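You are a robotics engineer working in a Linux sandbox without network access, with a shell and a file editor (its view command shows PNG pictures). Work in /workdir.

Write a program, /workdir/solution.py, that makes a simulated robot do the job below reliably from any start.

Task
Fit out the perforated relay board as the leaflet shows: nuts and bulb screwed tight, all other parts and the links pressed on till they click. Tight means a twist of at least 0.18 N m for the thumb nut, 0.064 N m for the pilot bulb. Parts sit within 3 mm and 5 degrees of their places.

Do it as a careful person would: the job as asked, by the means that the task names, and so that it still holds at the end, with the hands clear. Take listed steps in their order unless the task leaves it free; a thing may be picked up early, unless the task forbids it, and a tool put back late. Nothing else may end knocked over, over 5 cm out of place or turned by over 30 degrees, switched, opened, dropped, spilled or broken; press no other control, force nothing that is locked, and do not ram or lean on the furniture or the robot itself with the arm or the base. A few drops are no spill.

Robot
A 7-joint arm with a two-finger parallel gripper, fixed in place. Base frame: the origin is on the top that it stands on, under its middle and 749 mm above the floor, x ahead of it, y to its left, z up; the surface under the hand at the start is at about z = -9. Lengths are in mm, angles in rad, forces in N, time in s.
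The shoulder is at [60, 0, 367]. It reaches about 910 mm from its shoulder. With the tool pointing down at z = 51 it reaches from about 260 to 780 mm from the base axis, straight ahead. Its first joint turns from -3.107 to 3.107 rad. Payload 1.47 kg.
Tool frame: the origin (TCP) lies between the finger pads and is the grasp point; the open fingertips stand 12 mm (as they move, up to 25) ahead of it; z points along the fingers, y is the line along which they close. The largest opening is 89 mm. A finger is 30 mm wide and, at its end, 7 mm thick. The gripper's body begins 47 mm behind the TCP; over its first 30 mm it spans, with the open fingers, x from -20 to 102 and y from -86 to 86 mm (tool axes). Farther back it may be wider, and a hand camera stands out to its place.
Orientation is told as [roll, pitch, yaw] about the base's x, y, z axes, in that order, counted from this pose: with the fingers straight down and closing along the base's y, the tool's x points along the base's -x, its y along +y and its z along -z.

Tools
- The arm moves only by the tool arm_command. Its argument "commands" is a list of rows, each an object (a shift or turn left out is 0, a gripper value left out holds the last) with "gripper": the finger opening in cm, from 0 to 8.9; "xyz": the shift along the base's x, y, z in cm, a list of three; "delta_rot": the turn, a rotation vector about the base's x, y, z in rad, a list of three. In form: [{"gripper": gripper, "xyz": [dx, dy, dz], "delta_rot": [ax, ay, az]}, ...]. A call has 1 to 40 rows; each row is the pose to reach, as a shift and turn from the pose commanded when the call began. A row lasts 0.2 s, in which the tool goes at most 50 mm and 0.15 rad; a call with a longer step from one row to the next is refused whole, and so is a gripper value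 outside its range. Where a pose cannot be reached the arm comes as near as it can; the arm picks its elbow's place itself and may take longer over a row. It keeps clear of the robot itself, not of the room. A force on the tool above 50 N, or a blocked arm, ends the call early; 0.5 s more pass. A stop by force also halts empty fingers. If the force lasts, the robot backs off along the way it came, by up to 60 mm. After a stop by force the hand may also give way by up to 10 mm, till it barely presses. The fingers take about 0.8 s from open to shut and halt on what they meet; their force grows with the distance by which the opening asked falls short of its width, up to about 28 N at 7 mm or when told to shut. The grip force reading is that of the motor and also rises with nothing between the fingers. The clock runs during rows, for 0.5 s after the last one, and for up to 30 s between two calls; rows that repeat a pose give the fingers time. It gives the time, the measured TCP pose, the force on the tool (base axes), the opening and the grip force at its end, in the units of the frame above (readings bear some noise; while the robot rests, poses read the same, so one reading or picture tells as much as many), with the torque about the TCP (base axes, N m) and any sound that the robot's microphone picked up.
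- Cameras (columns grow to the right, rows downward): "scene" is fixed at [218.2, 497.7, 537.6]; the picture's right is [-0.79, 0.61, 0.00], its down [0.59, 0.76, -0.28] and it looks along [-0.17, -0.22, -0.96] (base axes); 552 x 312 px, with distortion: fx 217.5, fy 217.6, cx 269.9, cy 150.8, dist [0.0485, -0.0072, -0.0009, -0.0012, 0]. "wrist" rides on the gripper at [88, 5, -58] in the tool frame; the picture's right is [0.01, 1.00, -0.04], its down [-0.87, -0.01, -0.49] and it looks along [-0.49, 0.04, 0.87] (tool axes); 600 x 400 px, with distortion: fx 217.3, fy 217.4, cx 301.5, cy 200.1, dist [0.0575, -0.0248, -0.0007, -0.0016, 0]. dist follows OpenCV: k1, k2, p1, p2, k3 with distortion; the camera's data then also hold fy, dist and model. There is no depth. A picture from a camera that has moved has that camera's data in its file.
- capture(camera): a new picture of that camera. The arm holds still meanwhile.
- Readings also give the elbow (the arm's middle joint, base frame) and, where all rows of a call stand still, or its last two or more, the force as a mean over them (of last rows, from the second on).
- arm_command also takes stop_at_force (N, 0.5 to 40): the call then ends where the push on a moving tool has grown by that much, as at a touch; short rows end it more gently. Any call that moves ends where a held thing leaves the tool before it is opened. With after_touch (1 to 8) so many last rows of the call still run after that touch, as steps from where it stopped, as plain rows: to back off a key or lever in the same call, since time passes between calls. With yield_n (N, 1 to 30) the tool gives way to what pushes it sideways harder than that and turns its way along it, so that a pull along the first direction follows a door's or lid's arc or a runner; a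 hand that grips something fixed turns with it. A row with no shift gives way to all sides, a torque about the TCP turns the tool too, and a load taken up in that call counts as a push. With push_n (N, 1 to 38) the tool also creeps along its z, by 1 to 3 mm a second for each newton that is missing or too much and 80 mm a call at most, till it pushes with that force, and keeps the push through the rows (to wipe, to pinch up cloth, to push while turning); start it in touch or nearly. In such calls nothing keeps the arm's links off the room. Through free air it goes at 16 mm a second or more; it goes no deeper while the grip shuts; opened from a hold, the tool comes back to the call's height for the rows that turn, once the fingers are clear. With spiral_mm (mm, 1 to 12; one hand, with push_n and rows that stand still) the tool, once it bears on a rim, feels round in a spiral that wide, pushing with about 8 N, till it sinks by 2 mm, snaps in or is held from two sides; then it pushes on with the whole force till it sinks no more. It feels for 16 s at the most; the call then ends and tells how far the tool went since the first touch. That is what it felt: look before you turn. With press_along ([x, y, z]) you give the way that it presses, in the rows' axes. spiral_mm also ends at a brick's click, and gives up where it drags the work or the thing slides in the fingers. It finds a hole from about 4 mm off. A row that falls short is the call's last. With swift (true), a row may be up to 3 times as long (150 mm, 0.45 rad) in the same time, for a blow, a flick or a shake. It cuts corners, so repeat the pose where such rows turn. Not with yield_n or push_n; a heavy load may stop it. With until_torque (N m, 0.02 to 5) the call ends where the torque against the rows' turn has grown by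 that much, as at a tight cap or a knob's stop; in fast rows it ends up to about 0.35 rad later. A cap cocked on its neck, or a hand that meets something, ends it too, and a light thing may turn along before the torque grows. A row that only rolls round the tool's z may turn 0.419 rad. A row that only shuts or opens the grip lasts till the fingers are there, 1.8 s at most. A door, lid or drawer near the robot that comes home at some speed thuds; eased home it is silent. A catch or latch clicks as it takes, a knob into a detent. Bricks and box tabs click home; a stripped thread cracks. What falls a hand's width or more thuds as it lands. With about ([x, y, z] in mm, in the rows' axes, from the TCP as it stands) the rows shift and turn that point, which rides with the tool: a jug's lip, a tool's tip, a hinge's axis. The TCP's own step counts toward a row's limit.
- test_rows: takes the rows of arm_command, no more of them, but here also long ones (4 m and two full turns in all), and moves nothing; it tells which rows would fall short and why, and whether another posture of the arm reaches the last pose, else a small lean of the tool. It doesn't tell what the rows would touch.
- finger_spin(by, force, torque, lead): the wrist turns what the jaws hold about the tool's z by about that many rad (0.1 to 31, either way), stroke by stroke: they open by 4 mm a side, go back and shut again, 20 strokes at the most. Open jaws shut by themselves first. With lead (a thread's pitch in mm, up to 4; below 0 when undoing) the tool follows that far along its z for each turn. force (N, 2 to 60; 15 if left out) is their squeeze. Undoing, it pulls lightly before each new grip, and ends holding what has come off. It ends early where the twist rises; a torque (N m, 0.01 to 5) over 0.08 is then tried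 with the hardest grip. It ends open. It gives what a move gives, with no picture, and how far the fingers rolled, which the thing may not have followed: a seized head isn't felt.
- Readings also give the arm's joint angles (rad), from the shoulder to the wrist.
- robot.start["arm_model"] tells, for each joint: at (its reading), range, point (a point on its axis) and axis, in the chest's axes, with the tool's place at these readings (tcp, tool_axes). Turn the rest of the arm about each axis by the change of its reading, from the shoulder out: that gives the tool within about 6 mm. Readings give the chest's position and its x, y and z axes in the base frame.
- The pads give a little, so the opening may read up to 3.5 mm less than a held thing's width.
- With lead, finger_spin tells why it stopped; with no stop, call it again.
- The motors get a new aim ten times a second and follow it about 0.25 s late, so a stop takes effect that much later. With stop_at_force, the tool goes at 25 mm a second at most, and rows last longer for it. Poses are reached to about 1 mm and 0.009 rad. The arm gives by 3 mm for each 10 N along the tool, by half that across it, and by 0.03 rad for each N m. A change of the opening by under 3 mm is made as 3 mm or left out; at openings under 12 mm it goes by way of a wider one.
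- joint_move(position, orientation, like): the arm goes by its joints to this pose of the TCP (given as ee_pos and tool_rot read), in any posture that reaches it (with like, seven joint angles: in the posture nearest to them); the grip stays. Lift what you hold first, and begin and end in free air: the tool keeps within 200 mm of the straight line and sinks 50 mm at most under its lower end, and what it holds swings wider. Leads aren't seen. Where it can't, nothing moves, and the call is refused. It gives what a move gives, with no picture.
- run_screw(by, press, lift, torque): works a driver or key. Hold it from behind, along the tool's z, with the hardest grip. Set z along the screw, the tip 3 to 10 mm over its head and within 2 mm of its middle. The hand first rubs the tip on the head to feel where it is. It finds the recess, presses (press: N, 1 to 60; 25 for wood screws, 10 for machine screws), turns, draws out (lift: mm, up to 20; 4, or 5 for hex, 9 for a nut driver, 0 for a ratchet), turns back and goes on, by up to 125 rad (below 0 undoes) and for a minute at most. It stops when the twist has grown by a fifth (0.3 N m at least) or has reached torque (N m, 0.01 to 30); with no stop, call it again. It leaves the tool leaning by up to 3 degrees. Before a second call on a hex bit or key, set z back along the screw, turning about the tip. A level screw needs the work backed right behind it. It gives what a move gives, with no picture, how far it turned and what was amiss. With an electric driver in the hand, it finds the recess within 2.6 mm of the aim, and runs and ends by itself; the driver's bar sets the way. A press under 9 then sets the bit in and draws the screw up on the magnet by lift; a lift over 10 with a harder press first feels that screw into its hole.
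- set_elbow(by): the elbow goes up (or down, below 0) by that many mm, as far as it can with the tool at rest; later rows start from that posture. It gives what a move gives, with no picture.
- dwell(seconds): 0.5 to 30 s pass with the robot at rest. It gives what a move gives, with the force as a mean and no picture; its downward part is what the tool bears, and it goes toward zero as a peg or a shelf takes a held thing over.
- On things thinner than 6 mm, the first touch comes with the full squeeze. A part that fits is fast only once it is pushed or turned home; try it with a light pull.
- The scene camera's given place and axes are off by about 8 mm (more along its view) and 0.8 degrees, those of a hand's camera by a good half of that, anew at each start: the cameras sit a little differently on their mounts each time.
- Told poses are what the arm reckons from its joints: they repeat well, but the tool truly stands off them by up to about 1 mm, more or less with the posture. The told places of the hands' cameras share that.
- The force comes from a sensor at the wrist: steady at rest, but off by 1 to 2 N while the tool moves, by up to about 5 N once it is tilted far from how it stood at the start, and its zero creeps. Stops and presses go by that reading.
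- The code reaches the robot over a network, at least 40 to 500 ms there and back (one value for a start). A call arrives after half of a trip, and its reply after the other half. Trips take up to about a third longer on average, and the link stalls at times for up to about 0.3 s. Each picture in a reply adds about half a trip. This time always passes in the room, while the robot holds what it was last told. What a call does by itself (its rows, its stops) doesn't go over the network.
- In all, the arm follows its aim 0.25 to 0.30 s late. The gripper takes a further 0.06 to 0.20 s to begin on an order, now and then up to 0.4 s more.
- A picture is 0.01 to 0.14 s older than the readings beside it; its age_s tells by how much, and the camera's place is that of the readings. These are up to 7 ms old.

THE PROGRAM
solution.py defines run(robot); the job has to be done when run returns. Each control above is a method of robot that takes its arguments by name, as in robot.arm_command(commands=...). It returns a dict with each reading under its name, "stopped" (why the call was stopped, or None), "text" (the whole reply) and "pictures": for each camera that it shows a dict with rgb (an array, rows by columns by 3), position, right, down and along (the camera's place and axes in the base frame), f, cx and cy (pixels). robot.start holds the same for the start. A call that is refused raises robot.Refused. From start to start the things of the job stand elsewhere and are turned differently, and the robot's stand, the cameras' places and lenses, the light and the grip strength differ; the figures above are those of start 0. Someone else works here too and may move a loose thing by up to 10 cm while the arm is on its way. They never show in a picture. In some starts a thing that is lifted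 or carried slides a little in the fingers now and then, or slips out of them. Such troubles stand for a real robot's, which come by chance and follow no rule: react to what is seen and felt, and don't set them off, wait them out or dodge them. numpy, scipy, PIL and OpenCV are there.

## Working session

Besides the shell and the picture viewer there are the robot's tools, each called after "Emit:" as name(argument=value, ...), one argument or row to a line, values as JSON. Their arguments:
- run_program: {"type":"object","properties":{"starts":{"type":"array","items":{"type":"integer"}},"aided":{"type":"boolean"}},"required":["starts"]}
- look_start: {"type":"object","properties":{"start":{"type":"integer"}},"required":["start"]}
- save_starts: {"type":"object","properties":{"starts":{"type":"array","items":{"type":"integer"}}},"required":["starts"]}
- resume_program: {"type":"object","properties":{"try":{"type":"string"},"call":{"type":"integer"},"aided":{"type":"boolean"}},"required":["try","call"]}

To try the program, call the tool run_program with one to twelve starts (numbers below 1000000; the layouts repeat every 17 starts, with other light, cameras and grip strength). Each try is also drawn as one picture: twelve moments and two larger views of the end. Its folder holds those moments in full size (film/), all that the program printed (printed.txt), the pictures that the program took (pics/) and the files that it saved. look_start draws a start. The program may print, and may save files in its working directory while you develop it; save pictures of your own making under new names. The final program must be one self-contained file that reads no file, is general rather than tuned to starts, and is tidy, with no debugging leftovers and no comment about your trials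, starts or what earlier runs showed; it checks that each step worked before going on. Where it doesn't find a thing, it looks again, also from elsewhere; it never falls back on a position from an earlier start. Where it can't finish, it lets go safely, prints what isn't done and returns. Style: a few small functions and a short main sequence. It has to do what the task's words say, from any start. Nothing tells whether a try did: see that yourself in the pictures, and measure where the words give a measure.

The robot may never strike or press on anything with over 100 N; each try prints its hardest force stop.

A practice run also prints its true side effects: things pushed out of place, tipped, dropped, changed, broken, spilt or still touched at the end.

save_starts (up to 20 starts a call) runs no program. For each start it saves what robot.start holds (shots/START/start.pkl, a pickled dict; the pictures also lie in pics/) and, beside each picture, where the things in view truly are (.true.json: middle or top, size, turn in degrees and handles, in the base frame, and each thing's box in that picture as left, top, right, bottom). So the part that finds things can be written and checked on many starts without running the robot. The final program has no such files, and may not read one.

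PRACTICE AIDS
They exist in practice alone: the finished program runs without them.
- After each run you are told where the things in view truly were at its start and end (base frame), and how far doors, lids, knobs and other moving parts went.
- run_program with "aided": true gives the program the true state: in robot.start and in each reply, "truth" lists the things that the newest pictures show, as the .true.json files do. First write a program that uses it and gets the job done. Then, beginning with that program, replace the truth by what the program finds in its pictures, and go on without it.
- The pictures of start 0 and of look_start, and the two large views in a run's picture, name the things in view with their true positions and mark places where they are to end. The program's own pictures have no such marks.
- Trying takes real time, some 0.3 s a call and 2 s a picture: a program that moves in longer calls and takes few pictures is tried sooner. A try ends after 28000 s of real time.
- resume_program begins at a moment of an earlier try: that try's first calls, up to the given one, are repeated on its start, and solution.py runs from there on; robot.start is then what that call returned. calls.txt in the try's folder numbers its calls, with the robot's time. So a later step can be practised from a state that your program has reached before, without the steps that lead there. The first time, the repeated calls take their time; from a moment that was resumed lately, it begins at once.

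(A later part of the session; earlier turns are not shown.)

```bash
cd /workdir && cat src/70_plan.py src/80_work.py
```

```text
# ---------------------------------------------------------------- choosing a grip

@dataclass
class Hold:
    """A way to hold a part, with the tool's poses where it is taken and where it is put."""
    part: Part
    width: float
    grasp: np.ndarray  # the tool's pose in the part's frame
    take: np.ndarray
    put: np.ndarray
    slack: float  # how far each finger stands off the part before it is taken

    def points(self):
        """Points of the part's box in the tool's frame."""
        spans = zip(self.part.corners.min(0), self.part.corners.max(0))
        return apply(inv(self.grasp), grid(*(np.linspace(a, b, 2 + int((b - a) / 20)) for a, b in spans)).reshape(-1, 3))


def strain(tool):
    """How awkward a pose of the tool is for the arm."""
    return 8 * tilt(tool @ DOWN) ** 2 + (wrap(heading(tool) - azimuth(tool[:3, 3])) / 2.4) ** 4


def grasps_of(part, poses):
    """The ways to hold the part with the fingers pointing downward at all the poses: least cost, cost, width and grasp."""
    for rank, (axis, width, point, depth) in enumerate(part.grips):
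        for flip, pitch in product((0, PI)[:1 + part.folds % 2], np.radians(range(-180, 180, 6))):
            frame = shift(*point) @ turn(z=flip + (1 - axis) * PI / 2) @ DOWN @ turn(y=pitch)
            leans = np.array([min(tilt(pose @ frame @ DOWN) for pose in choices) for choices in poses])
            for offset, share in product((0, 4, -4, 8, -8, 11, -11), (1, 0.5, 0)) if leans.max() < 1.25 else ():
                cost = 0.4 * rank + (offset / 10) ** 2 + 0.7 * (1 - share) ** 2
                yield cost + 8 * leans @ leans, cost, width, frame @ shift(offset, 0, share * depth - fingertip(width))


def stance(arm, tools, width, slacks, things, limit):
    """The cheapest of these tool poses that is free and in reach: its cost, the pose and the fingers' slack."""
    best = limit, None, None
    for tool in sorted(tools, key=strain):
        if strain(tool) >= best[0]:
            break
        room, slack = best_of((clearance(apply(tool, hand_points(width, slack)), things, min(slack + 1.5, 6), 4), slack)
                              for slack in slacks)
        cost = strain(tool) + 8 / (room + 1e-9) - 8 / min(max(slacks) + 1.5, 6)
        if room > 1 and cost < best[0] and arm.posture(tool) is not None:
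            best = cost, tool, slack
    return best


def plan(bench, part, goals):
    """The best hold that takes the part from where it is to one of the goals, or None."""
    best, limit = None, 30
    things, starts = bench.obstacles(part), part.alike(part.pose)
    for least, cost, width, grasp in sorted(grasps_of(part, (starts, goals)), key=lambda way: way[0]):
        if least >= limit:
            break
        takes = [pose @ grasp for pose in starts]
        takes = [tool for tool in takes if all(abs(tool[:3, 1] @ old[:3, 1]) < 0.95 or norm((tool - old)[:3, 3]) > 6
                                               for old in part.failed_grasps)]
        take_cost, take, slack = stance(bench.arm, takes, width, (7, 4.5, 2.5), things, limit - cost)
        put_cost, put, _ = stance(bench.arm, [pose @ grasp for pose in goals], width, (RELEASE,), things, limit - cost - take_cost)
        if take is not None and put is not None:
            best, limit = Hold(part, width, grasp, take, put, slack), cost + take_cost + put_cost
    plan.cost = limit
    return best


# ---------------------------------------------------------------- handling the parts

def clear_of(hold):
    """How far the tool must draw back along itself to have the fingertips clear of the part."""
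    return fingertip(hold.width) - apply(inv(hold.grasp), hold.part.corners)[:, 2].min()


def check_held(bench):
    hold = bench.hold
    hold.part.pose = bench.arm.pose @ inv(hold.grasp)
    if not max(hold.width - 4.5, 1) < bench.arm.gap < hold.width + 2.5:
        raise Trouble("it is not in the fingers as it should be")


def pick(bench, hold):
    arm, part = bench.arm, hold.part
    above = hold.take @ shift(z=-clear_of(hold) - 8)
    bench.go(above @ shift(z=-22), max(hold.width + 2 * hold.slack, 12))
    if not bench.shows(bench.look(), part):
        raise Trouble("it has moved")
    arm.move(above, rest=2)
    if arm.move(hold.take, step=3, rest=2, stop_at_force=5)["stopped"] and norm((arm.pose - hold.take)[:3, 3]) > 2:
        part.failed_grasps.append(hold.take)
        arm.move(above, step=8)
        raise Trouble("something is in the fingers' way")
    arm.rows([arm.aim], 0)
    bench.hold, part.mounted = hold, False
    check_held(bench)
    arm.lift(20)
    arm.move(arm.aim @ shift(z=-25))
    check_held(bench)


def height_over(arm, pose):
    return arm.pose[2, 3] - pose[2, 3]


def push(arm, force, **options):
    return arm.rows([arm.aim] * 8, push_n=force, press_along=[0, 0, -1], **options)


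def ease(arm):
    """Takes the load off the tool."""
    if arm.force[2] > 4:
        arm.rows([shift(z=0.28 * arm.force[2]) @ arm.aim] * 2)


def enter(bench):
    """Lowers the held part onto its pegs or into its holes, feeling for them if need be; tells whether it seems in."""
    arm, hold = bench.arm, bench.hold
    rim, inside = hold.part.entry
    arm.move(shift(z=rim + 10) @ hold.put, step=8, rest=3)
    arm.lower(rim + 14)
    if height_over(arm, hold.put) > inside and "snap" not in arm.sounds:
        push(arm, 10, spiral_mm=3.5)
        ease(arm)
    check_held(bench)
    return height_over(arm, hold.put) <= inside


def press_home(arm):
    for force in (14, 24, 36):
        if "snap" not in arm.sounds:
            push(arm, force, yield_n=2)
    ease(arm)
    return "snap" in arm.sounds


def release(bench):
    hold, bench.hold = bench.hold, None
    bench.arm.rows([bench.arm.aim], max(hold.width + 2 * RELEASE, bench.arm.gap + 3))
    bench.arm.move(bench.arm.aim @ shift(z=-clear_of(hold) - 15), step=8)


def screw(bench, part):
    """Turns the part, which stands on its thread, until it is tight."""
    arm, (torque, lead), (_, width, point, depth) = bench.arm, part.thread, part.grips[0]
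    tool = upright(np.r_[part.goal[:2, 3], part.pose[2, 3] + point[2] - depth + fingertip(width)])
    bench.go(shift(z=45) @ tool, width + 12)
    arm.move(tool, step=4, rest=2, stop_at_force=5)
    tight = any("twist" in (arm.call("finger_spin", by=25, torque=torque, lead=lead)["stopped"] or "") for _ in range(7))
    arm.lift(50)
    if not tight:
        raise Trouble("it does not get tight")


def mount(bench):
    """Carries the held part to its seat and makes it fast."""
    arm, hold, part = bench.arm, bench.hold, bench.hold.part
    bench.go(shift(z=part.entry[0] + 20) @ hold.put)
    for _ in range(3):
        check_held(bench)
        arm.sounds.clear()
        inside = enter(bench)
        if press_home(arm) if part.clicks and not part.thread else inside:
            break
        arm.lift(part.entry[0] + 10 - height_over(arm, hold.put))
    else:
        part.failed_grasps.append(hold.take)
        raise Trouble("it does not go on")
    part.pose, part.mounted = shift(z=height_over(arm, hold.put) * bool(part.thread)) @ part.goal, True
    release(bench)
    if part.thread:
        screw(bench, part)
        part.pose = part.goal


def set_down(bench, tool):
    bench.go(shift(z=30) @ tool)
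    bench.arm.lower(36)
    bench.hold.part.pose = tool @ inv(bench.hold.grasp)
    release(bench)


def let_go(bench):
    """Puts what is still in the fingers back where it was taken."""
    if bench.hold and bench.arm.gap > 1:
        set_down(bench, bench.hold.take)
    bench.hold = None


def in_place(part):
    middle = (part.corners.min(0) + part.corners.max(0)) / 2
    turned = tilt(inv(part.goal) @ part.pose) if part.folds == ROUND else \
        min(norm(rotvec(inv(goal) @ part.pose)) for goal in part.alike(part.goal))
    return norm(apply(part.pose, middle) - apply(part.goal, middle)) < 3 and turned < np.radians(5)


def fit(bench, part):
    """Brings a part from wherever it lies to its seat; tells whether that worked."""
    for _ in range(6):
        try:
            let_go(bench)
            bench.check_around(part)
            bench.locate(part)
            hold = plan(bench, part, part.alike(part.goal))
            if hold is None:
                raise Trouble("there is no way to hold it")
            pick(bench, hold)
            mount(bench)
            if not (bench.measure(part) and in_place(part)):
                print(f"{part.name}: not seen in place")
            return True
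        except (Trouble, bench.arm.robot.Refused) as trouble:
            print(f"{part.name}: {trouble}")
    return False


def run(robot):
    arm = Arm(robot)
    bench = Bench(arm, *find_board(arm))
    bench.survey()
    for part in bench.parts:
        if not fit(bench, part):
            print("Not done:", part.name)
```

```bash
cd /workdir && cat src/20_view.py src/30_fit.py src/35_light.py src/37_find.py src/55_board.py
```

```text
# ---------------------------------------------------------------- pictures

@lru_cache(8)
def pixel_rays(size, focal, centre, dist):
    """For each pixel, its point at a depth of 1 in the camera's frame."""
    pixels = grid(*map(range, size)).swapaxes(0, 1)
    flat = cv2.undistortPoints(((pixels - centre) / focal).reshape(-1, 1, 2), np.eye(3), dist)
    return np.insert(flat.reshape(pixels.shape), 2, 1, 2).astype(np.float32)


class View:
    """A picture of the hand camera with its lens and pose."""

    def __init__(self, picture, tool=None, gap=None, mount=np.eye(4)):
        self.told = shift(*picture["position"])
        axes = np.array([picture["right"], picture["down"], picture["along"]]).T
        self.told[:3, :3] = Rotation.from_matrix(axes).as_matrix()
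        self.pose, self.tool, self.gap = self.told @ mount, tool, gap
        self.focal = np.array([picture["f"], picture.get("fy", picture["f"])])
        self.centre = np.array([picture["cx"], picture["cy"]])
        self.dist = np.array(picture.get("dist", np.zeros(5)), float)
        self.rgb = np.asarray(picture["rgb"], np.float32)
        self.size = self.rgb.shape[1::-1]
        self.rays = pixel_rays(self.size, *map(tuple, (self.focal, self.centre, self.dist)))
        self.hues = self.least_misfit = None

    @cached_property
    def fingers(self):
        """The depth of the fingers, drawn a little large, at each pixel."""
        half = [box("black", *spans) for spans in hand(self.gap)[:4] + [(-1, 1.5), (-0.7, 2), (0, 1.5)]]
        return depth_of(self, [(half, self.tool @ np.diag([1, side, 1, 1])) for side in SIDES])

    def project(self, points):
        """The pixels of points; those outside the lens's field land far off the picture."""
        local = (points - self.pose[:3, 3]) @ self.pose[:3, :3]
        x, y = np.moveaxis(local[..., :2] / np.maximum(local[..., 2:], 1.0), -1, 0)
        k1, k2, p1, p2, k3 = self.dist
        r = np.minimum(x * x + y * y, 1.1 * np.sum((self.centre / self.focal) ** 2))
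        gain = 1 + r * (k1 + r * (k2 + r * k3)) + np.clip(2 * (p1 * y + p2 * x), -0.1, 0.1)
        return np.stack([x * gain + p2 * r, y * gain + p1 * r], -1) * self.focal + self.centre

    def sample(self, image, points, fine=1, beyond=np.nan):
        """What an image of this view holds at a grid of points, made that many times finer."""
        pixels = cv2.resize(np.float32(np.clip(self.project(points), -9999, 9999)), None, fx=fine, fy=fine)
        return cv2.remap(image, pixels, None, cv2.INTER_LINEAR, borderValue=(beyond,) * 4)


def smooth(image, sigma):
    return cv2.GaussianBlur(np.asarray(image, np.float32), (0, 0), sigma).reshape(image.shape)


def spread(image, known, sigma):
    """The image made up from its known pixels alone, near ones first."""
    both = np.dstack([image * known[..., None], known])
    both = smooth(both, sigma) + 0.01 * smooth(both, 3 * sigma) + 1e-5 * both.mean((0, 1)) + 1e-20
    return both[..., :-1] / both[..., -1:]


def frame_of(view, solids, pose, margin):
    """The corners of the picture's part that holds the solids."""
    pixels = view.project(apply(pose, corners_of(solids)))
    return np.clip([pixels.min(0) - margin, pixels.max(0) + margin + 1], 0, view.size).astype(int)


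def window(frame):
    return np.s_[frame[0][1]:frame[1][1], frame[0][0]:frame[1][0]]


def draw(view, solids, pose, frame, fine=1):
    """The depth, colour number and normal of the solids in a frame of the view, at fine samples a pixel."""
    camera = inv(pose) @ view.pose
    rays = cv2.resize(view.rays[window(frame)], None, fx=fine, fy=fine) @ camera[:3, :3].T
    depth, colours, normals = np.full(rays.shape[:2], np.inf), np.full(rays.shape[:2], -1), np.zeros(rays.shape)
    for solid in solids:
        patch = window((np.clip(frame_of(view, [solid], pose, 3), *frame) - frame[0]) * fine)
        length, normal = solid.hit(camera[:3, 3], rays[patch])
        nearer = length < depth[patch]
        depth[patch][nearer], normals[patch][nearer] = length[nearer], normal[nearer]
        colours[patch][nearer] = list(COLOURS).index(solid.colour)
    return depth, colours, normals


def depth_of(view, things):
    """The depth at each pixel of the nearest of these pairs of solids and pose."""
    depth = np.full(view.size[::-1], np.inf, np.float32)
    for solids, pose in things:
        frame = frame_of(view, solids, pose, 3)
        if np.ptp(frame, axis=0).all():
            depth[window(frame)] = np.minimum(depth[window(frame)], draw(view, solids, pose, frame)[0])
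    return depth


# ---------------------------------------------------------------- matching shapes to pictures

def paint(view, front, solids, pose, blur):
    """The solids painted into a frame of the view, in the shades that fit the picture best.

    Front is the depth of all other things. Gives None where too little shows.
    """
    frame = frame_of(view, solids, pose, 6 + 3 * blur)
    patch, size = window(frame), frame[1] - frame[0]
    if size.min() < 8:
        return None
    fine = int(np.clip(250 / np.sqrt(size.prod()), 1, 4))
    depth, colours, normals = draw(view, solids, pose, frame, fine)
    layers = [np.isfinite(depth), np.nan_to_num(depth, posinf=0)]
    lights = np.dstack([np.ones(depth.shape), normals / 2, grid(*(np.linspace(-.5, .5, n) for n in depth.shape))])
    layers += [lights * (colours == colour)[..., None] for colour in np.unique(colours[colours >= 0])]
    layers = np.dstack(layers).astype(np.float32).reshape(size[1], fine, size[0], fine, -1).mean((1, 3))
    inside = layers[..., 0] > 0
    depth = spread(layers[..., 1:2] / (layers[..., :1] + 1e-9), inside, 3)
    clear = front[patch] > depth[..., 0] - 1
    away = ndimage.distance_transform_edt(~inside)
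    used = (away < 2 + 2 * blur) & (smooth(clear, blur) > 0.9)
    if (inside & used).sum() < 8:
        return None
    photo = np.sqrt(128 * (view.rgb[patch] + 6))
    ground = spread(photo, (away > 1.5 + blur) & clear, 2 + blur)
    layers = smooth(layers, np.hypot(blur, 0.7))
    model, real = ground * (1 - layers[..., :1]), smooth(photo, blur)
    basis = layers[used][:, 2:].astype(float)
    shades = np.linalg.solve(basis.T @ basis + 0.01 * np.eye(basis.shape[1]), basis.T)
    model += layers[..., 2:] @ (shades @ (real - model)[used])
    edges = [np.stack(np.gradient(image, axis=(1, 0)), -1)[used] for image in (model, real)]
    points = apply(inv(pose) @ view.pose, (view.rays[patch] * depth)[used])
    return points, (real - model)[used], edges, ground[used], basis, shades


def compare(view, front, solids, pose, blur):
    """Normal equations for the nudge that makes the solids match the picture; the edges explained, and all edges."""
    painting = paint(view, front, solids, pose, blur)
    if painting is None:
        return np.zeros((7, 7)), np.zeros(2)
    points, errors, (drawn, seen), ground, basis, shades = painting
    pixels = [view.project(apply(pose @ nudge(step), points)) for step in 1e-3 * np.eye(7, 6)]
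    terms = np.dstack([drawn @ (1e3 * (np.dstack(pixels[:6]) - pixels[6][..., None])), errors])
    terms -= np.tensordot(basis, np.tensordot(shades, terms, 1), 1)
    shadow = unit(ground)[..., None]
    terms -= 0.6 * shadow * (shadow * terms).sum(1, keepdims=True)
    error = norm(terms[..., 6])
    terms = (terms / np.hypot(error, 2 * np.median(error) + 1)[:, None, None]).reshape(-1, 7)
    explained = 1 - np.sum((seen - drawn) ** 2) / np.sum(seen ** 2 + 1e-9)
    return terms.T @ terms / (2 + 6 * blur ** 2), np.array([explained, 1]) * len(points) ** 0.5


def match(sights, solids, pose, doubt, blurs=(3, 2, 2, 1.5, 1, 1, .7, .7, 1)):
    """How well the solids explain the sights, and their refined pose; doubt limits its six ways to move."""
    total, stiffness = np.zeros(6), 1 / np.square(doubt)
    for blur in blurs:
        sums, edges = map(sum, zip(*(compare(*sight, solids, pose @ nudge(total), blur) for sight in sights)))
        total -= np.linalg.solve(sums[:6, :6] + np.diag(stiffness), sums[:6, 6] + stiffness * total)
    return edges[0] / (edges[1] + 1e-9), pose @ nudge(total)


# ---------------------------------------------------------------- telling colours apart

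TONE = np.float32([(1 / 3, 1 / 3, 1 / 3), (.707, 0, -.707), (-.408, .816, -.408)])


def hues_of(rgb):
    """Log brightness and two colour contrasts."""
    light = np.float32(rgb).mean(-1, keepdims=True) + 6
    return np.concatenate([np.log(light), np.float32(rgb) @ TONE[1:].T / light], -1)


def commonest(logs):
    """The densest cluster among the logs of colours."""
    logs = logs[::1 + len(logs) // 600]
    alike = norm((logs - logs[:, None]) @ TONE.T / [0.4, 0.04, 0.03]) < 1
    return np.median(logs[alike[alike.sum(1).argmax()]], 0)


def ground_in(view, board, size):
    """Which pixels look at the board's top, and which at the table around it."""
    camera = inv(board) @ view.pose
    rays = view.rays @ camera[:3, :3].T
    x, y, _ = np.moveaxis(camera[:3, 3] - rays * camera[2, 3] / np.minimum(rays[..., 2:], -0.01), -1, 0)
    edge = np.where(np.isinf(view.fingers), np.maximum(abs(x) - BOARD[0] * size, abs(y) - BOARD[1] * size), 1)
    return edge < 0, (edge > 15) & (abs(x) < 600) & (y > -260) & (y < np.where(abs(x) < 250, 190, 260))


def table_tint(views, board, size):
    """The log of the table's colour against the board's."""
    differences = []
    for view in views:
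        logs = np.log(smooth(view.rgb, 2) + 6)
        on_board, on_table = ground_in(view, board, size)
        near = ndimage.distance_transform_edt(~on_board) < view.focal[0] / 2
        differences.append(commonest(logs[on_table & near]) - commonest(logs[on_board]))
    return np.median(differences, 0)


def misfit(seen, hue, looseness=1):
    """Minus the log of how likely a surface of that hue is to look as seen."""
    way, strength = unit(hue[..., 1:] + np.float32([0.001, 0])), looseness * norm(hue[..., 1:])
    light, u, v = np.moveaxis(seen - hue, -1, 0)
    along, across = np.hypot(0.06, 0.3 * strength), np.hypot(0.035, 0.14 * strength)
    squares = (light / 0.3) ** 2 + ((u * way[..., 0] + v * way[..., 1]) / along) ** 2
    return (squares + ((v * way[..., 0] - u * way[..., 1]) / across) ** 2 + np.log(along * across / 0.002)) / 2


def read_hues(view, board, size, tint):
    """Gives the view its hues, with the light taken out by what the table and the board show of it."""
    on_board, on_table = ground_in(view, board, size)
    ground = np.float32(np.where(on_board[..., None], 0, tint) + np.log(106))
    light = (np.log(smooth(view.rgb, 2) + 6) - ground)[2::4, 2::4]
    known = (on_board | on_table)[2::4, 2::4]
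    known &= norm((light - commonest(light[known])) @ TONE.T / [0.8, 0.08, 0.05]) < 1
    light = cv2.resize(spread(light, known, view.focal[0] / 30), view.size)
    view.hues = hues_of((smooth(view.rgb, 0.6) + 6) / np.exp(light) - 6)
    misfits = [misfit(view.hues, hues_of(rgb)) - 0.7 * (name == "wood") for name, rgb in COLOURS.items()]
    misfits.append(misfit(view.hues, hues_of(np.exp(ground - 0.1) - 6), 0.4) - 1)
    view.least_misfit = np.minimum(np.min(misfits, 0), 5)


def likeness(view, colour):
    """For each pixel, how well this colour explains it against the best of all colours and the ground."""
    return np.exp(view.least_misfit - misfit(view.hues, hues_of(COLOURS[colour])))


# ---------------------------------------------------------------- finding parts by their colours

CELL = 2.0


def marks_of(solids, rest):
    """What a shape shows from above: for each colour its weight and points, and last the points just beside it."""
    half, sky = int(norm(apply(rest, corners_of(solids))[:, :2]).max()) + 8, 1e5
    view = View({"position": (0, 0, sky), "right": (1, 0, 0), "down": (0, -1, 0), "along": (0, 0, -1),
                 "f": sky, "cx": half, "cy": half, "rgb": np.zeros((2 * half, 2 * half))})
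    depth, colours, _ = draw(view, solids, rest, np.array([(0, 0), view.size]))
    away, nearest = ndimage.distance_transform_edt(colours < 0, return_indices=True)
    points = apply(view.pose, view.rays * depth[tuple(nearest)][..., None])
    areas = np.bincount(colours[colours >= 0])
    patches = [(colour, colours == colour) for colour in np.argsort(-areas) if areas[colour] > 30]
    marks = []
    for colour, patch in patches + [(patches[0][0], abs(away - 4.5) < 1)]:
        inset = ndimage.distance_transform_edt(patch)
        spots = np.random.default_rng(0).permutation(points[inset >= min(2, inset.max() / 2)])[:40]
        marks.append((list(COLOURS)[colour], areas[colour] ** 0.25, spots))
    return marks


def evidence(sights, colour, layers):
    """How much of a colour the sights show at each of these grids of points, trusting steep rays most."""
    sums = 0
    for view, front in sights:
        weight = np.maximum(-unit(view.rays) @ np.float32(view.pose[2, :3]), 0) ** 4 * (smooth(np.isinf(front), 1) > 0.95)
        image = np.dstack([likeness(view, colour) * weight, weight])
        sums += np.array([view.sample(image, points, 4, 0) for points in layers])
    return sums[..., 0] / np.maximum(sums[..., 1], 0.3 * min(len(sights), 4))


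def search(sights, solids, rest, yaws, ground, reach):
    """The score and pose of the best place for a shape that rests on the ground, within reach of its origin."""
    colours, weights, spots = zip(*marks_of(solids, rest))
    radius = norm(spots[-1][:, :2]).max()
    counts = np.ceil((np.array(reach) + radius) / (4 * CELL)) + 2
    nodes = grid(*(np.arange(-count, count + 1) * 4 * CELL for count in counts), [0])[:, :, 0]
    cells = cv2.resize(nodes, None, fx=4, fy=4).reshape(-1, 3)
    heights, levels = zip(*(np.unique((points[:, 2] / 3).round() * 3, return_inverse=True) for points in spots))
    stacks = [evidence(sights, colour, [apply(ground @ shift(z=z), nodes) for z in zs]) for colour, zs in zip(colours, heights)]
    stacks[-1] = 1 - stacks[-1]
    promise = smooth(stacks[0][np.bincount(levels[0]).argmax()], min(radius, 30) / CELL / 2).ravel() + 1e-6
    promise *= (abs(cells[:, :2]) <= reach).all(1)
    places = np.flatnonzero(promise > 0.3 * promise.max())
    found = []
    for yaw in np.arange(0, yaws, min(2.5 / radius, 0.15)):
        scores = 0
        for weight, points, level, stack in zip(weights, spots, levels, stacks):
            offsets = np.c_[level, (apply(turn(z=yaw), points)[:, :2] / CELL).round()] @ stack.strides // stack.itemsize
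            scores += weight / sum(weights) * np.log(stack.take(offsets.astype(int)[:, None] + places).mean(0) + 0.03)
        found.append((np.exp(scores.max()), ground @ shift(*cells[places[scores.argmax()]]) @ turn(z=yaw) @ rest))
    return best_of(found)

# ---------------------------------------------------------------- finding the board

PITCH, HOLES = 6.4, np.array([47, 33])


def spot_board(views):
    """The rough pose of the board's top: the grey rectangle with table all round it."""
    points = grid(np.arange(-100, 800, 4), np.arange(-700, 700, 4), [5])[:, :, 0]
    near = abs(norm(points[..., :2]) - 370) < 170
    maps = []
    for view in views:
        logs = np.log(view.sample(cv2.GaussianBlur(view.rgb, (0, 0), 1.5), points) + 5)
        logs -= np.nanmedian(logs[near], 0)
        grey = np.clip((logs[..., 2] - logs[..., 0]) / 0.1 - 1, -1, 1)
        maps.append(np.where(logs.mean(2) > -0.6, grey, 0))
    greyness, best = sum(maps).astype(np.float32), (-np.inf,)
    for yaw in np.arange(-PI, 0, 0.03):
        x, y = abs(grid(*[np.arange(-248, 249, 4)] * 2) @ turn(z=yaw)[:2, :2]).transpose(2, 0, 1)
        edge = np.maximum(x - 172, y - 124)
        score = cv2.filter2D(greyness, -1, (edge < -6) - 2.0 * (abs(edge - 20) < 14), borderType=cv2.BORDER_CONSTANT)
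        best = max(best, (score.max(), yaw, score.argmax()))
    pose = shift(*points.reshape(-1, 3)[best[2]]) @ turn(z=best[1])
    return pose if inv(pose)[1, 3] < 0 else pose @ turn(z=PI)


def dark_spots(view, plane):
    """The small dark spots that the view shows on a plane, in the plane's x and y."""
    points = grid(np.arange(-200, 200, .8), np.arange(-160, 160, .8), [0])[:, :, 0]
    grey = np.log(view.sample(view.rgb.mean(2), apply(plane, points)) + 10)
    depth = np.nan_to_num(cv2.GaussianBlur(grey, (0, 0), 3.0) - cv2.GaussianBlur(grey, (0, 0), 1.5))
    i, j = np.nonzero(((depth == ndimage.maximum_filter(depth, 7)) & (depth > 0.015))[1:-1, 1:-1])
    middle = depth[i + 1, j + 1]
    offsets = [(a - b) / (2 * (a + b - 2 * middle) - 1e-9)
               for a, b in ((depth[i, j + 1], depth[i + 2, j + 1]), (depth[i + 1, j], depth[i + 1, j + 2]))]
    return points[i + 1, j + 1, :2] + 0.8 * np.transpose(offsets)


def find_holes(view, plane):
    """The pixels of the board's holes and their places on the board."""
    def pixels(spots):
        return view.project(apply(plane, np.insert(spots, 2, 0, -1)))

    spots = dark_spots(view, plane)
    z = spots @ [1, 1j]
    waves = np.outer(2 * PI / PITCH / np.arange(.8, 1.25, .005), np.exp(1j * np.arange(-.15, .15, .005))).ravel()
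    phases = np.outer(waves, z[::4])
    wave = waves[np.argmax(abs(np.exp(1j * phases.real).sum(1)) + abs(np.exp(1j * phases.imag).sum(1)))]
    index = np.c_[(wave * z).real, (wave * z).imag]
    index = (index - np.angle(np.exp(1j * index).sum(0))) / (2 * PI) + 40
    for limit in (0.3, 0.2, 0.15, 0.12):
        good = (norm(index - index.round()) < limit) & (abs(index - 40).max(1) < 39)
        if good.sum() < 400:
            raise Trouble("the board's holes are not in view")
        warp = cv2.findHomography(spots[good], index[good].round())[0]
        index = cv2.perspectiveTransform(spots[None], warp)[0]
    spots, index = spots[good], index[good].round().astype(int)
    nodes = pixels(cv2.perspectiveTransform(grid(range(81), range(81)), inv(warp)))
    votes = np.float32(-0.3) * (abs(nodes - view.centre) < view.centre - 12).all(2)
    votes[tuple(index.T)] = 1
    counts = cv2.matchTemplate(votes, np.ones(HOLES, np.float32), cv2.TM_CCORR)
    index = index - np.unravel_index(counts.argmax(), counts.shape) - (HOLES - 1) / 2
    inside = (abs(index) < HOLES / 2).all(1)
    return pixels(spots[inside]), np.insert(index[inside] * PITCH, 2, 0, 1)


def board_in_camera(view, plane):
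    """The pose of a board of nominal size in the camera's frame."""
    pixels, places = find_holes(view, plane)
    fit = least_squares(lambda step: (view.project(apply(plane @ nudge(step), places)) - pixels).ravel(),
                        np.zeros(6), loss="soft_l1", f_scale=0.2)
    return inv(view.pose) @ plane @ nudge(fit.x)


def calibrate(views, plane, height):
    """The pose of the board's top, the size of all things and the error of the camera's mount."""
    seen = [board_in_camera(view, plane) for view in views]

    def misfit(x):
        errors = [x[:6] / [5, 5, 5, .01, .01, .01], x[9:11] / 0.001, [(plane[2, 3] + x[8] - height) / 0.2]]
        for view, board in zip(views, seen):
            sized = shift(*board[:3, 3] * x[12]) @ board
            error = inv(plane @ nudge(x[6:12])) @ view.told @ nudge(x) @ sized
            errors += [error[:3, 3] / 0.3, rotvec(error) / 0.0015]
        return np.concatenate(errors)

    fit = least_squares(misfit, np.zeros(13), loss="soft_l1", f_scale=3, x_scale="jac")
    return plane @ nudge(fit.x[6:12]), 1 + fit.x[12], nudge(fit.x)


def find_board(arm):
    """Looks for the board, feels its height and sets the camera right; gives its pose, its size and the table's tint."""
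    arm.move(shift(z=max(0, 350 - arm.pose[2, 3])) @ arm.pose, 0)
    sides = np.array([0.8, 0, -0.8]) * np.copysign(1, arm.pose[1, 3])
    board = spot_board([arm.look_from(upright(shift(*SHOULDER) @ turn(z=side) @ [390, 0, 350, 1]), 305) for side in sides])
    views = [arm.look_from(upright(within(apply(board, (x, 0, 0)), 45), spin) @ turn(y=lean) @ shift(z=-distance), 50)
             for x, spin, lean, distance in ((0, -2.1, .45, 170), (-70, -1.1, 0, 80), (0, 0, -.25, 120),
                                             (0, 1.1, .45, 170), (70, 2.1, 0, 80))]
    heights = []
    for x in (70, -70):
        arm.travel(upright(apply(board, (x, 20, 55))), 45)
        if not arm.lower(55, step=1)["stopped"]:
            raise Trouble("the board is not where it seemed")
        heights.append(arm.pose[2, 3] - fingertip(arm.gap))
    board, size, arm.mount = calibrate(views, board, np.mean(heights))
    return board, size, table_tint(views, board, size)
```

```bash
cd /workdir && cat dev/build.sh dev/hook.py dev/x_full.py dev/lg.sh dev/brief.sh dev/off.py; ls runs | tail -20; ls runs/017_start45 | head -20; ls start0/pics
```

```text
cd /workdir && cat src/*.py dev/hook.py dev/x_full.py "$@" > solution.py && python3 -m pyflakes solution.py 2>/dev/null; python3 -c "import solution"

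# ---- dev hooks
import pickle as _pk, time as _tm, os as _os
np.set_printoptions(precision=2, suppress=True, linewidth=220)
_T0 = _tm.time(); TRUTH = {}; _N = [0]
_call = Arm.call
def _note(r):
    for t in r.get("truth") or []:
        n = t["name"]
        if n == "thumb nut":
            old = [k for k in TRUTH if k.startswith(n)]
            near = [k for k in old if norm(np.subtract(TRUTH[k]["centre"], t["centre"])) < 15]
            n = near[0] if near else n + " %d" % len(old)
        TRUTH[n] = t
_SKIP = ("time_s", "ee_pos", "tool_rot", "wrist_force", "ft_torque", "finger_gap", "finger_force", "joint angles", "elbow", "chest position", "chest axes", "joints allow a turn about the tool's z of")
def _logged(self, control, **a):
    try:
        r = _call(self, control, **a)
    except Exception as e:
        dbg("REFUSED", control, e); raise
    _N[0] += 1
    extra = [l for l in r["text"].split("\n") if l.split(":")[0] not in _SKIP]
    b = " ".join("%s=%s" % (k, v if isinstance(v, (str, bool)) else np.round(v, 2)) if k != "commands" else "n%d %s %s g%s" % (len(v), np.round(np.array(v[-1].get("xyz", 0)) * 10, 1), np.round(v[-1].get("delta_rot", 0), 2), np.round(v[-1].get("gripper", -1), 2)) for k, v in a.items())
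    with open("log.txt", "a") as f:
        if "ee_pos" in r:
            print(_N[0], "%.0f" % (_tm.time() - _T0), r["time_s"], control[:7], " ".join(b.split()), "->", *(str(x).replace(",", "") for x in (r["ee_pos"], r["tool_rot"], "F", r["wrist_force"], r["ft_torque"], "g", r["finger_gap"], r["finger_force"], "J", np.round(r["joint angles"], 1).tolist())), "|", r["stopped"] or "", "|", " ; ".join(extra), file=f)
        else:
            print(_N[0], control, " ; ".join(extra)[:300] if control != "capture" else "", file=f)
    if control == "capture" and a["camera"] == "wrist":
        p = dict(r["pictures"]["wrist"]); p["rgb"] = cv2.imencode(".png", p["rgb"])[1]
        _pk.dump(dict(picture=p, tool=self.pose, gap=self.gap, mount=self.mount, truth=r.get("truth")), open("v%04d.pkl" % _N[0], "wb"))
        _note(r)
    return r
Arm.call = _logged
def dbg(*a):
    with open("log.txt", "a") as f:
        print("   #", *a, file=f)
# ---- dev logging of the full job (truth is only logged, never used)
NM={'rail':'mounting rail','left nut':'thumb nut','right nut':'thumb nut','breaker':'safety breaker','switch':'surface switch','lampholder':'batten lampholder','bulb':'pilot bulb'}
def tn(n): return NM.get(n) or n.replace('relay','overload relay').replace('block','terminal block').replace('link','terminal link').replace('cover','dial cover')
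LAST = []; BENCH = []
def f1(a): return "(" + " ".join("%.1f" % x for x in np.ravel(a)) + ")"
def terr(part, pose, frame=None):
    "truth minus pose: shift of the box middle in the frame's axes, yaw, true tilt"
    ts = [t for t in LAST if t["name"] == tn(part.name)]
    if not ts: return "-"
    c = apply(pose, (part.corners.min(0) + part.corners.max(0)) / 2)
    t = min(ts, key=lambda t: norm(t["centre"] - c)); frame = BENCH[0].board.pose if frame is None else frame
    return f1([*((t["centre"] - c) @ frame[:3, :3]), 0 if part.folds > 9 else np.degrees(wrap((np.radians(t["yaw"]) - heading(pose)) * part.folds) / part.folds), t["tilt"]])
_note0 = _note
def _note(r):
    _note0(r); LAST[:] = r.get("truth") or []
_print = print
def print(*a, **k):
    _print(*a, **k)
    if "file" not in k: dbg("PRINT", *a)
def _wrap(owner, name, before=None, after=None):
    f = owner[name] if isinstance(owner, dict) else getattr(owner, name)
    def g(*a, **k):
        if before: before(*a)
        r = f(*a, **k)
        if after: after(r, *a)
        return r
    owner.__setitem__(name, g) if isinstance(owner, dict) else setattr(owner, name, g)
G_ = globals(); Q_ = {}
def _state(b, part):
    dbg("=====", part.name, "call", _N[0])
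    _pk.dump(dict(board=b.board.pose, size=b.size, tint=b.tint, mount=b.arm.mount, parts=[{k: getattr(p, k) for k in ("pose", "rack_pose", "mounted")} for p in b.parts]), open("state%04d.pkl" % _N[0], "wb"))
def _off(part):
    e = inv(part.goal) @ min(part.alike(part.pose), key=lambda p: abs(heading(inv(part.goal) @ p))); return f1([*e[:3, 3], *np.degrees(rotvec(e))])
_wrap(Bench, "__init__", after=lambda r, b, *a: (BENCH.append(b), dbg("size", b.size, "f", b.arm.robot.start["pictures"].get("wrist", {}).get("f"))))
_wrap(G_, "search", after=lambda r, *a: Q_.update(s=r[0]))
_wrap(G_, "match", after=lambda r, *a: Q_.update(q=r[0], d=norm((r[1] - a[2])[:3, 3])))
_wrap(Bench, "refine", after=lambda r, b, part, *a: dbg("seated" if part.mounted else "refine", part.name, "s%.2f q%.2f d%.1f" % (Q_.get("s", 0), r, Q_["d"]), "terr", terr(part, part.pose), *(("off", _off(part), "true", terr(part, part.goal)) if part.mounted else (f1(part.pose[:3, 3]),))))
_wrap(Bench, "shows", after=lambda r, b, v, part: dbg("shows", part.name, r, "q%.2f d%.1f" % (Q_["q"], Q_["d"]), terr(part, part.pose)))
_wrap(G_, "fit", before=_state)
_wrap(G_, "plan", after=lambda h, b, part, *a: dbg("plan", part.name, h and "c%.1f w%.0f lean %.0f %.0f o%.0f s%.1f" % (plan.cost, h.width, np.degrees(tilt(h.take @ DOWN)), np.degrees(tilt(h.put @ DOWN)), norm(h.grasp[:2, 3]), h.slack)))
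def _inhand(b):
    if LAST: b.arm.look(); dbg("inhand", b.hold.part.name, terr(b.hold.part, b.arm.pose @ inv(b.hold.grasp), b.arm.pose)); _pk.dump((b.hold.part.name, b.hold.grasp), open("held%04d.pkl" % _N[0], "wb"))
_wrap(G_, "enter", before=_inhand)
def _left(what):
    def g(r, arm, *a):
        h = BENCH and BENCH[0].hold
        if h: dbg(what, h.part.name, *a[:what == "push"], "left %.1f" % height_over(arm, h.put), "off", f1(((arm.pose - h.put)[:3, 3] @ BENCH[0].board.pose[:3, :3])[:2]), *arm.sounds)
    return g
_wrap(Arm, "lower", after=_left("touch")); _wrap(G_, "push", after=_left("push"))
#!/bin/bash
# compact log: dev/lg.sh run
grep -v capture /workdir/runs/$1/log.txt | sed -E 's/J \[[^]]*\]//; s/; the commanded pose[^|;]*//g; s/; stopped in row.*//; s/\| stopped in row[^|]*$//; s/the force on the tool changed by as much as was asked/FORCE/; s/it sank and bears again, or is held from two sides/SANK/; s/mean force: \[[^]]*\]//; s/arm_com //; s/ g-1//; s/stopped in //; s/the tool went since the first touch/went/; s/  +/ /g; s/^([0-9]+) [0-9]+ /\1 /'
#!/bin/bash
# dev/brief.sh RUN : one paragraph per part
grep '#' /workdir/runs/$1/log.txt | cut -c6- | sed -n '/=====/,$p' | grep -v "^shows .* True\|^REFUSED joint" | sed -E 's/^(touch|push|inhand|plan|seated) [a-z ]*[a-z] ([-0-9(]|left|[cs][0-9]|None)/\1 \2/; s/^refine ([a-z ]*) s/R \1 s/; s/ \([-0-9. ]*\)$/&/; s/ left / /; s/ off \(/ (/; s/^push /p/; s/^touch/t/; s/^===== /@/; s/^(R .* terr (\([^)]*\)|-)) .*/\1/' | tr '\n' ';' | tr '@' '\n'; echo
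import glob,pickle,os,sys,json,time
sys.path.insert(0,'/workdir')
from tmp.mont import mont
for _f in sorted(glob.glob('/workdir/src/*.py')):
    exec(compile(open(_f).read(),_f,'exec'),globals())
np.set_printoptions(precision=2,suppress=True,linewidth=200)
def loadv(f,mount=None):
    d=pickle.load(open(f,'rb')); p=dict(d['picture']); p['rgb']=cv2.imdecode(p['rgb'],1)
    v=View(p,d['tool'],d['gap'],d['mount'] if mount is None else mount); v.truth=d['truth']; v.file=f; return v
def views(run,mount=None): return [loadv(f,mount) for f in sorted(glob.glob(f'/workdir/runs/{run}/v*.pkl'))]
def bgr(im,gain=1.3): return np.clip(im[...,::-1]*gain,0,255).astype(np.uint8).copy()
def ortho(v,pose,xs,ys,z=0,img=None):
    "picture with X to the right and Y up"
    P=grid(xs,ys[::-1],[z])[:,:,0].transpose(1,0,2)
    uv=v.project(apply(pose,P)).astype(np.float32)
    return cv2.remap(v.rgb if img is None else img,uv[...,0],uv[...,1],cv2.INTER_CUBIC)
def cal(run):
    B,s,M=pickle.load(open(f'/workdir/runs/{run}/cal.pkl','rb'))
    return B,(s*6.8/6.4 if run[:3]=='011' else s),M
def truth(run): return pickle.load(open(f'/workdir/runs/{run}/truth.pkl','rb'))
def tpose(t): return shift(*t['centre'][:2],t['foot_top_z'][0])@turn(z=np.radians(t['yaw']))
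def views005():
    M=cal('011_start12')[2]; v0=views('011_start12')[0]; cam=inv(v0.tool)@v0.told; out=[]
    for f in sorted(glob.glob('/workdir/runs/005_start12/pics/*wrist.png'))[1:]:
        p=json.load(open(f[:-3]+'json')); p['rgb']=cv2.imread(f)[...,::-1]; v=View(p,None,88.9,M); v.tool=v.told@inv(cam); out.append(v)
    return out
def ray(v,uv):
    K=np.array([[v.focal[0],0,v.centre[0]],[0,v.focal[1],v.centre[1]],[0,0,1]])
    n=cv2.undistortPoints(np.array(uv,float).reshape(1,1,2),K,v.dist).ravel()
    return unit(v.pose[:3,:3]@[*n,1])
def tri(vs,uvs):
    A=np.zeros((3,3));b=np.zeros(3)
    for c,u in zip(vs,uvs):
        d=ray(c,u);M=np.eye(3)-np.outer(d,d);A+=M;b+=M@c.pose[:3,3]
    return np.linalg.solve(A,b)
def scaled(solids,s): return [Solid(o.colour,o.corners*s) for o in solids]
def tpose2(n,t,s=1): return tpose(t)@shift(y=-7.6*s if 'relay' in n else 0)
def wire(im,v,S,P,c=(0,255,255)):
    for o in S:
        h=ConvexHull(o.corners)
        for i,sx in enumerate(h.simplices):
            for k in range(3):
                if h.equations[i,:3]@h.equations[h.neighbors[i,k],:3]<.9:
                    a,b=o.corners[np.delete(sx,k)]; u=v.project(apply(P,np.linspace(a,b,12))); 
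                    if abs(u).max()<3000: cv2.polylines(im,[np.int32(u*16)],False,c,1,cv2.LINE_AA,4)
015_start20
015_start24
015_start26
015_start27
015_start28
015_start30
015_start31
015_start32
015_start33
015_start9
016_start34
016_start35
016_start41
016_start45
016_start46
016_start49
017_start34
017_start41
017_start45
017_start46
calls.txt
film
film.png
held0086.pkl
held0122.pkl
held0165.pkl
held0204.pkl
held0241.pkl
held0276.pkl
held0309.pkl
held0345.pkl
held0381.pkl
held0415.pkl
held0454.pkl
held0488.pkl
held0521.pkl
held0556.pkl
held0592.pkl
held0627.pkl
held0662.pkl
000_scene.json
000_scene.png
000_wrist.json
000_wrist.png
```

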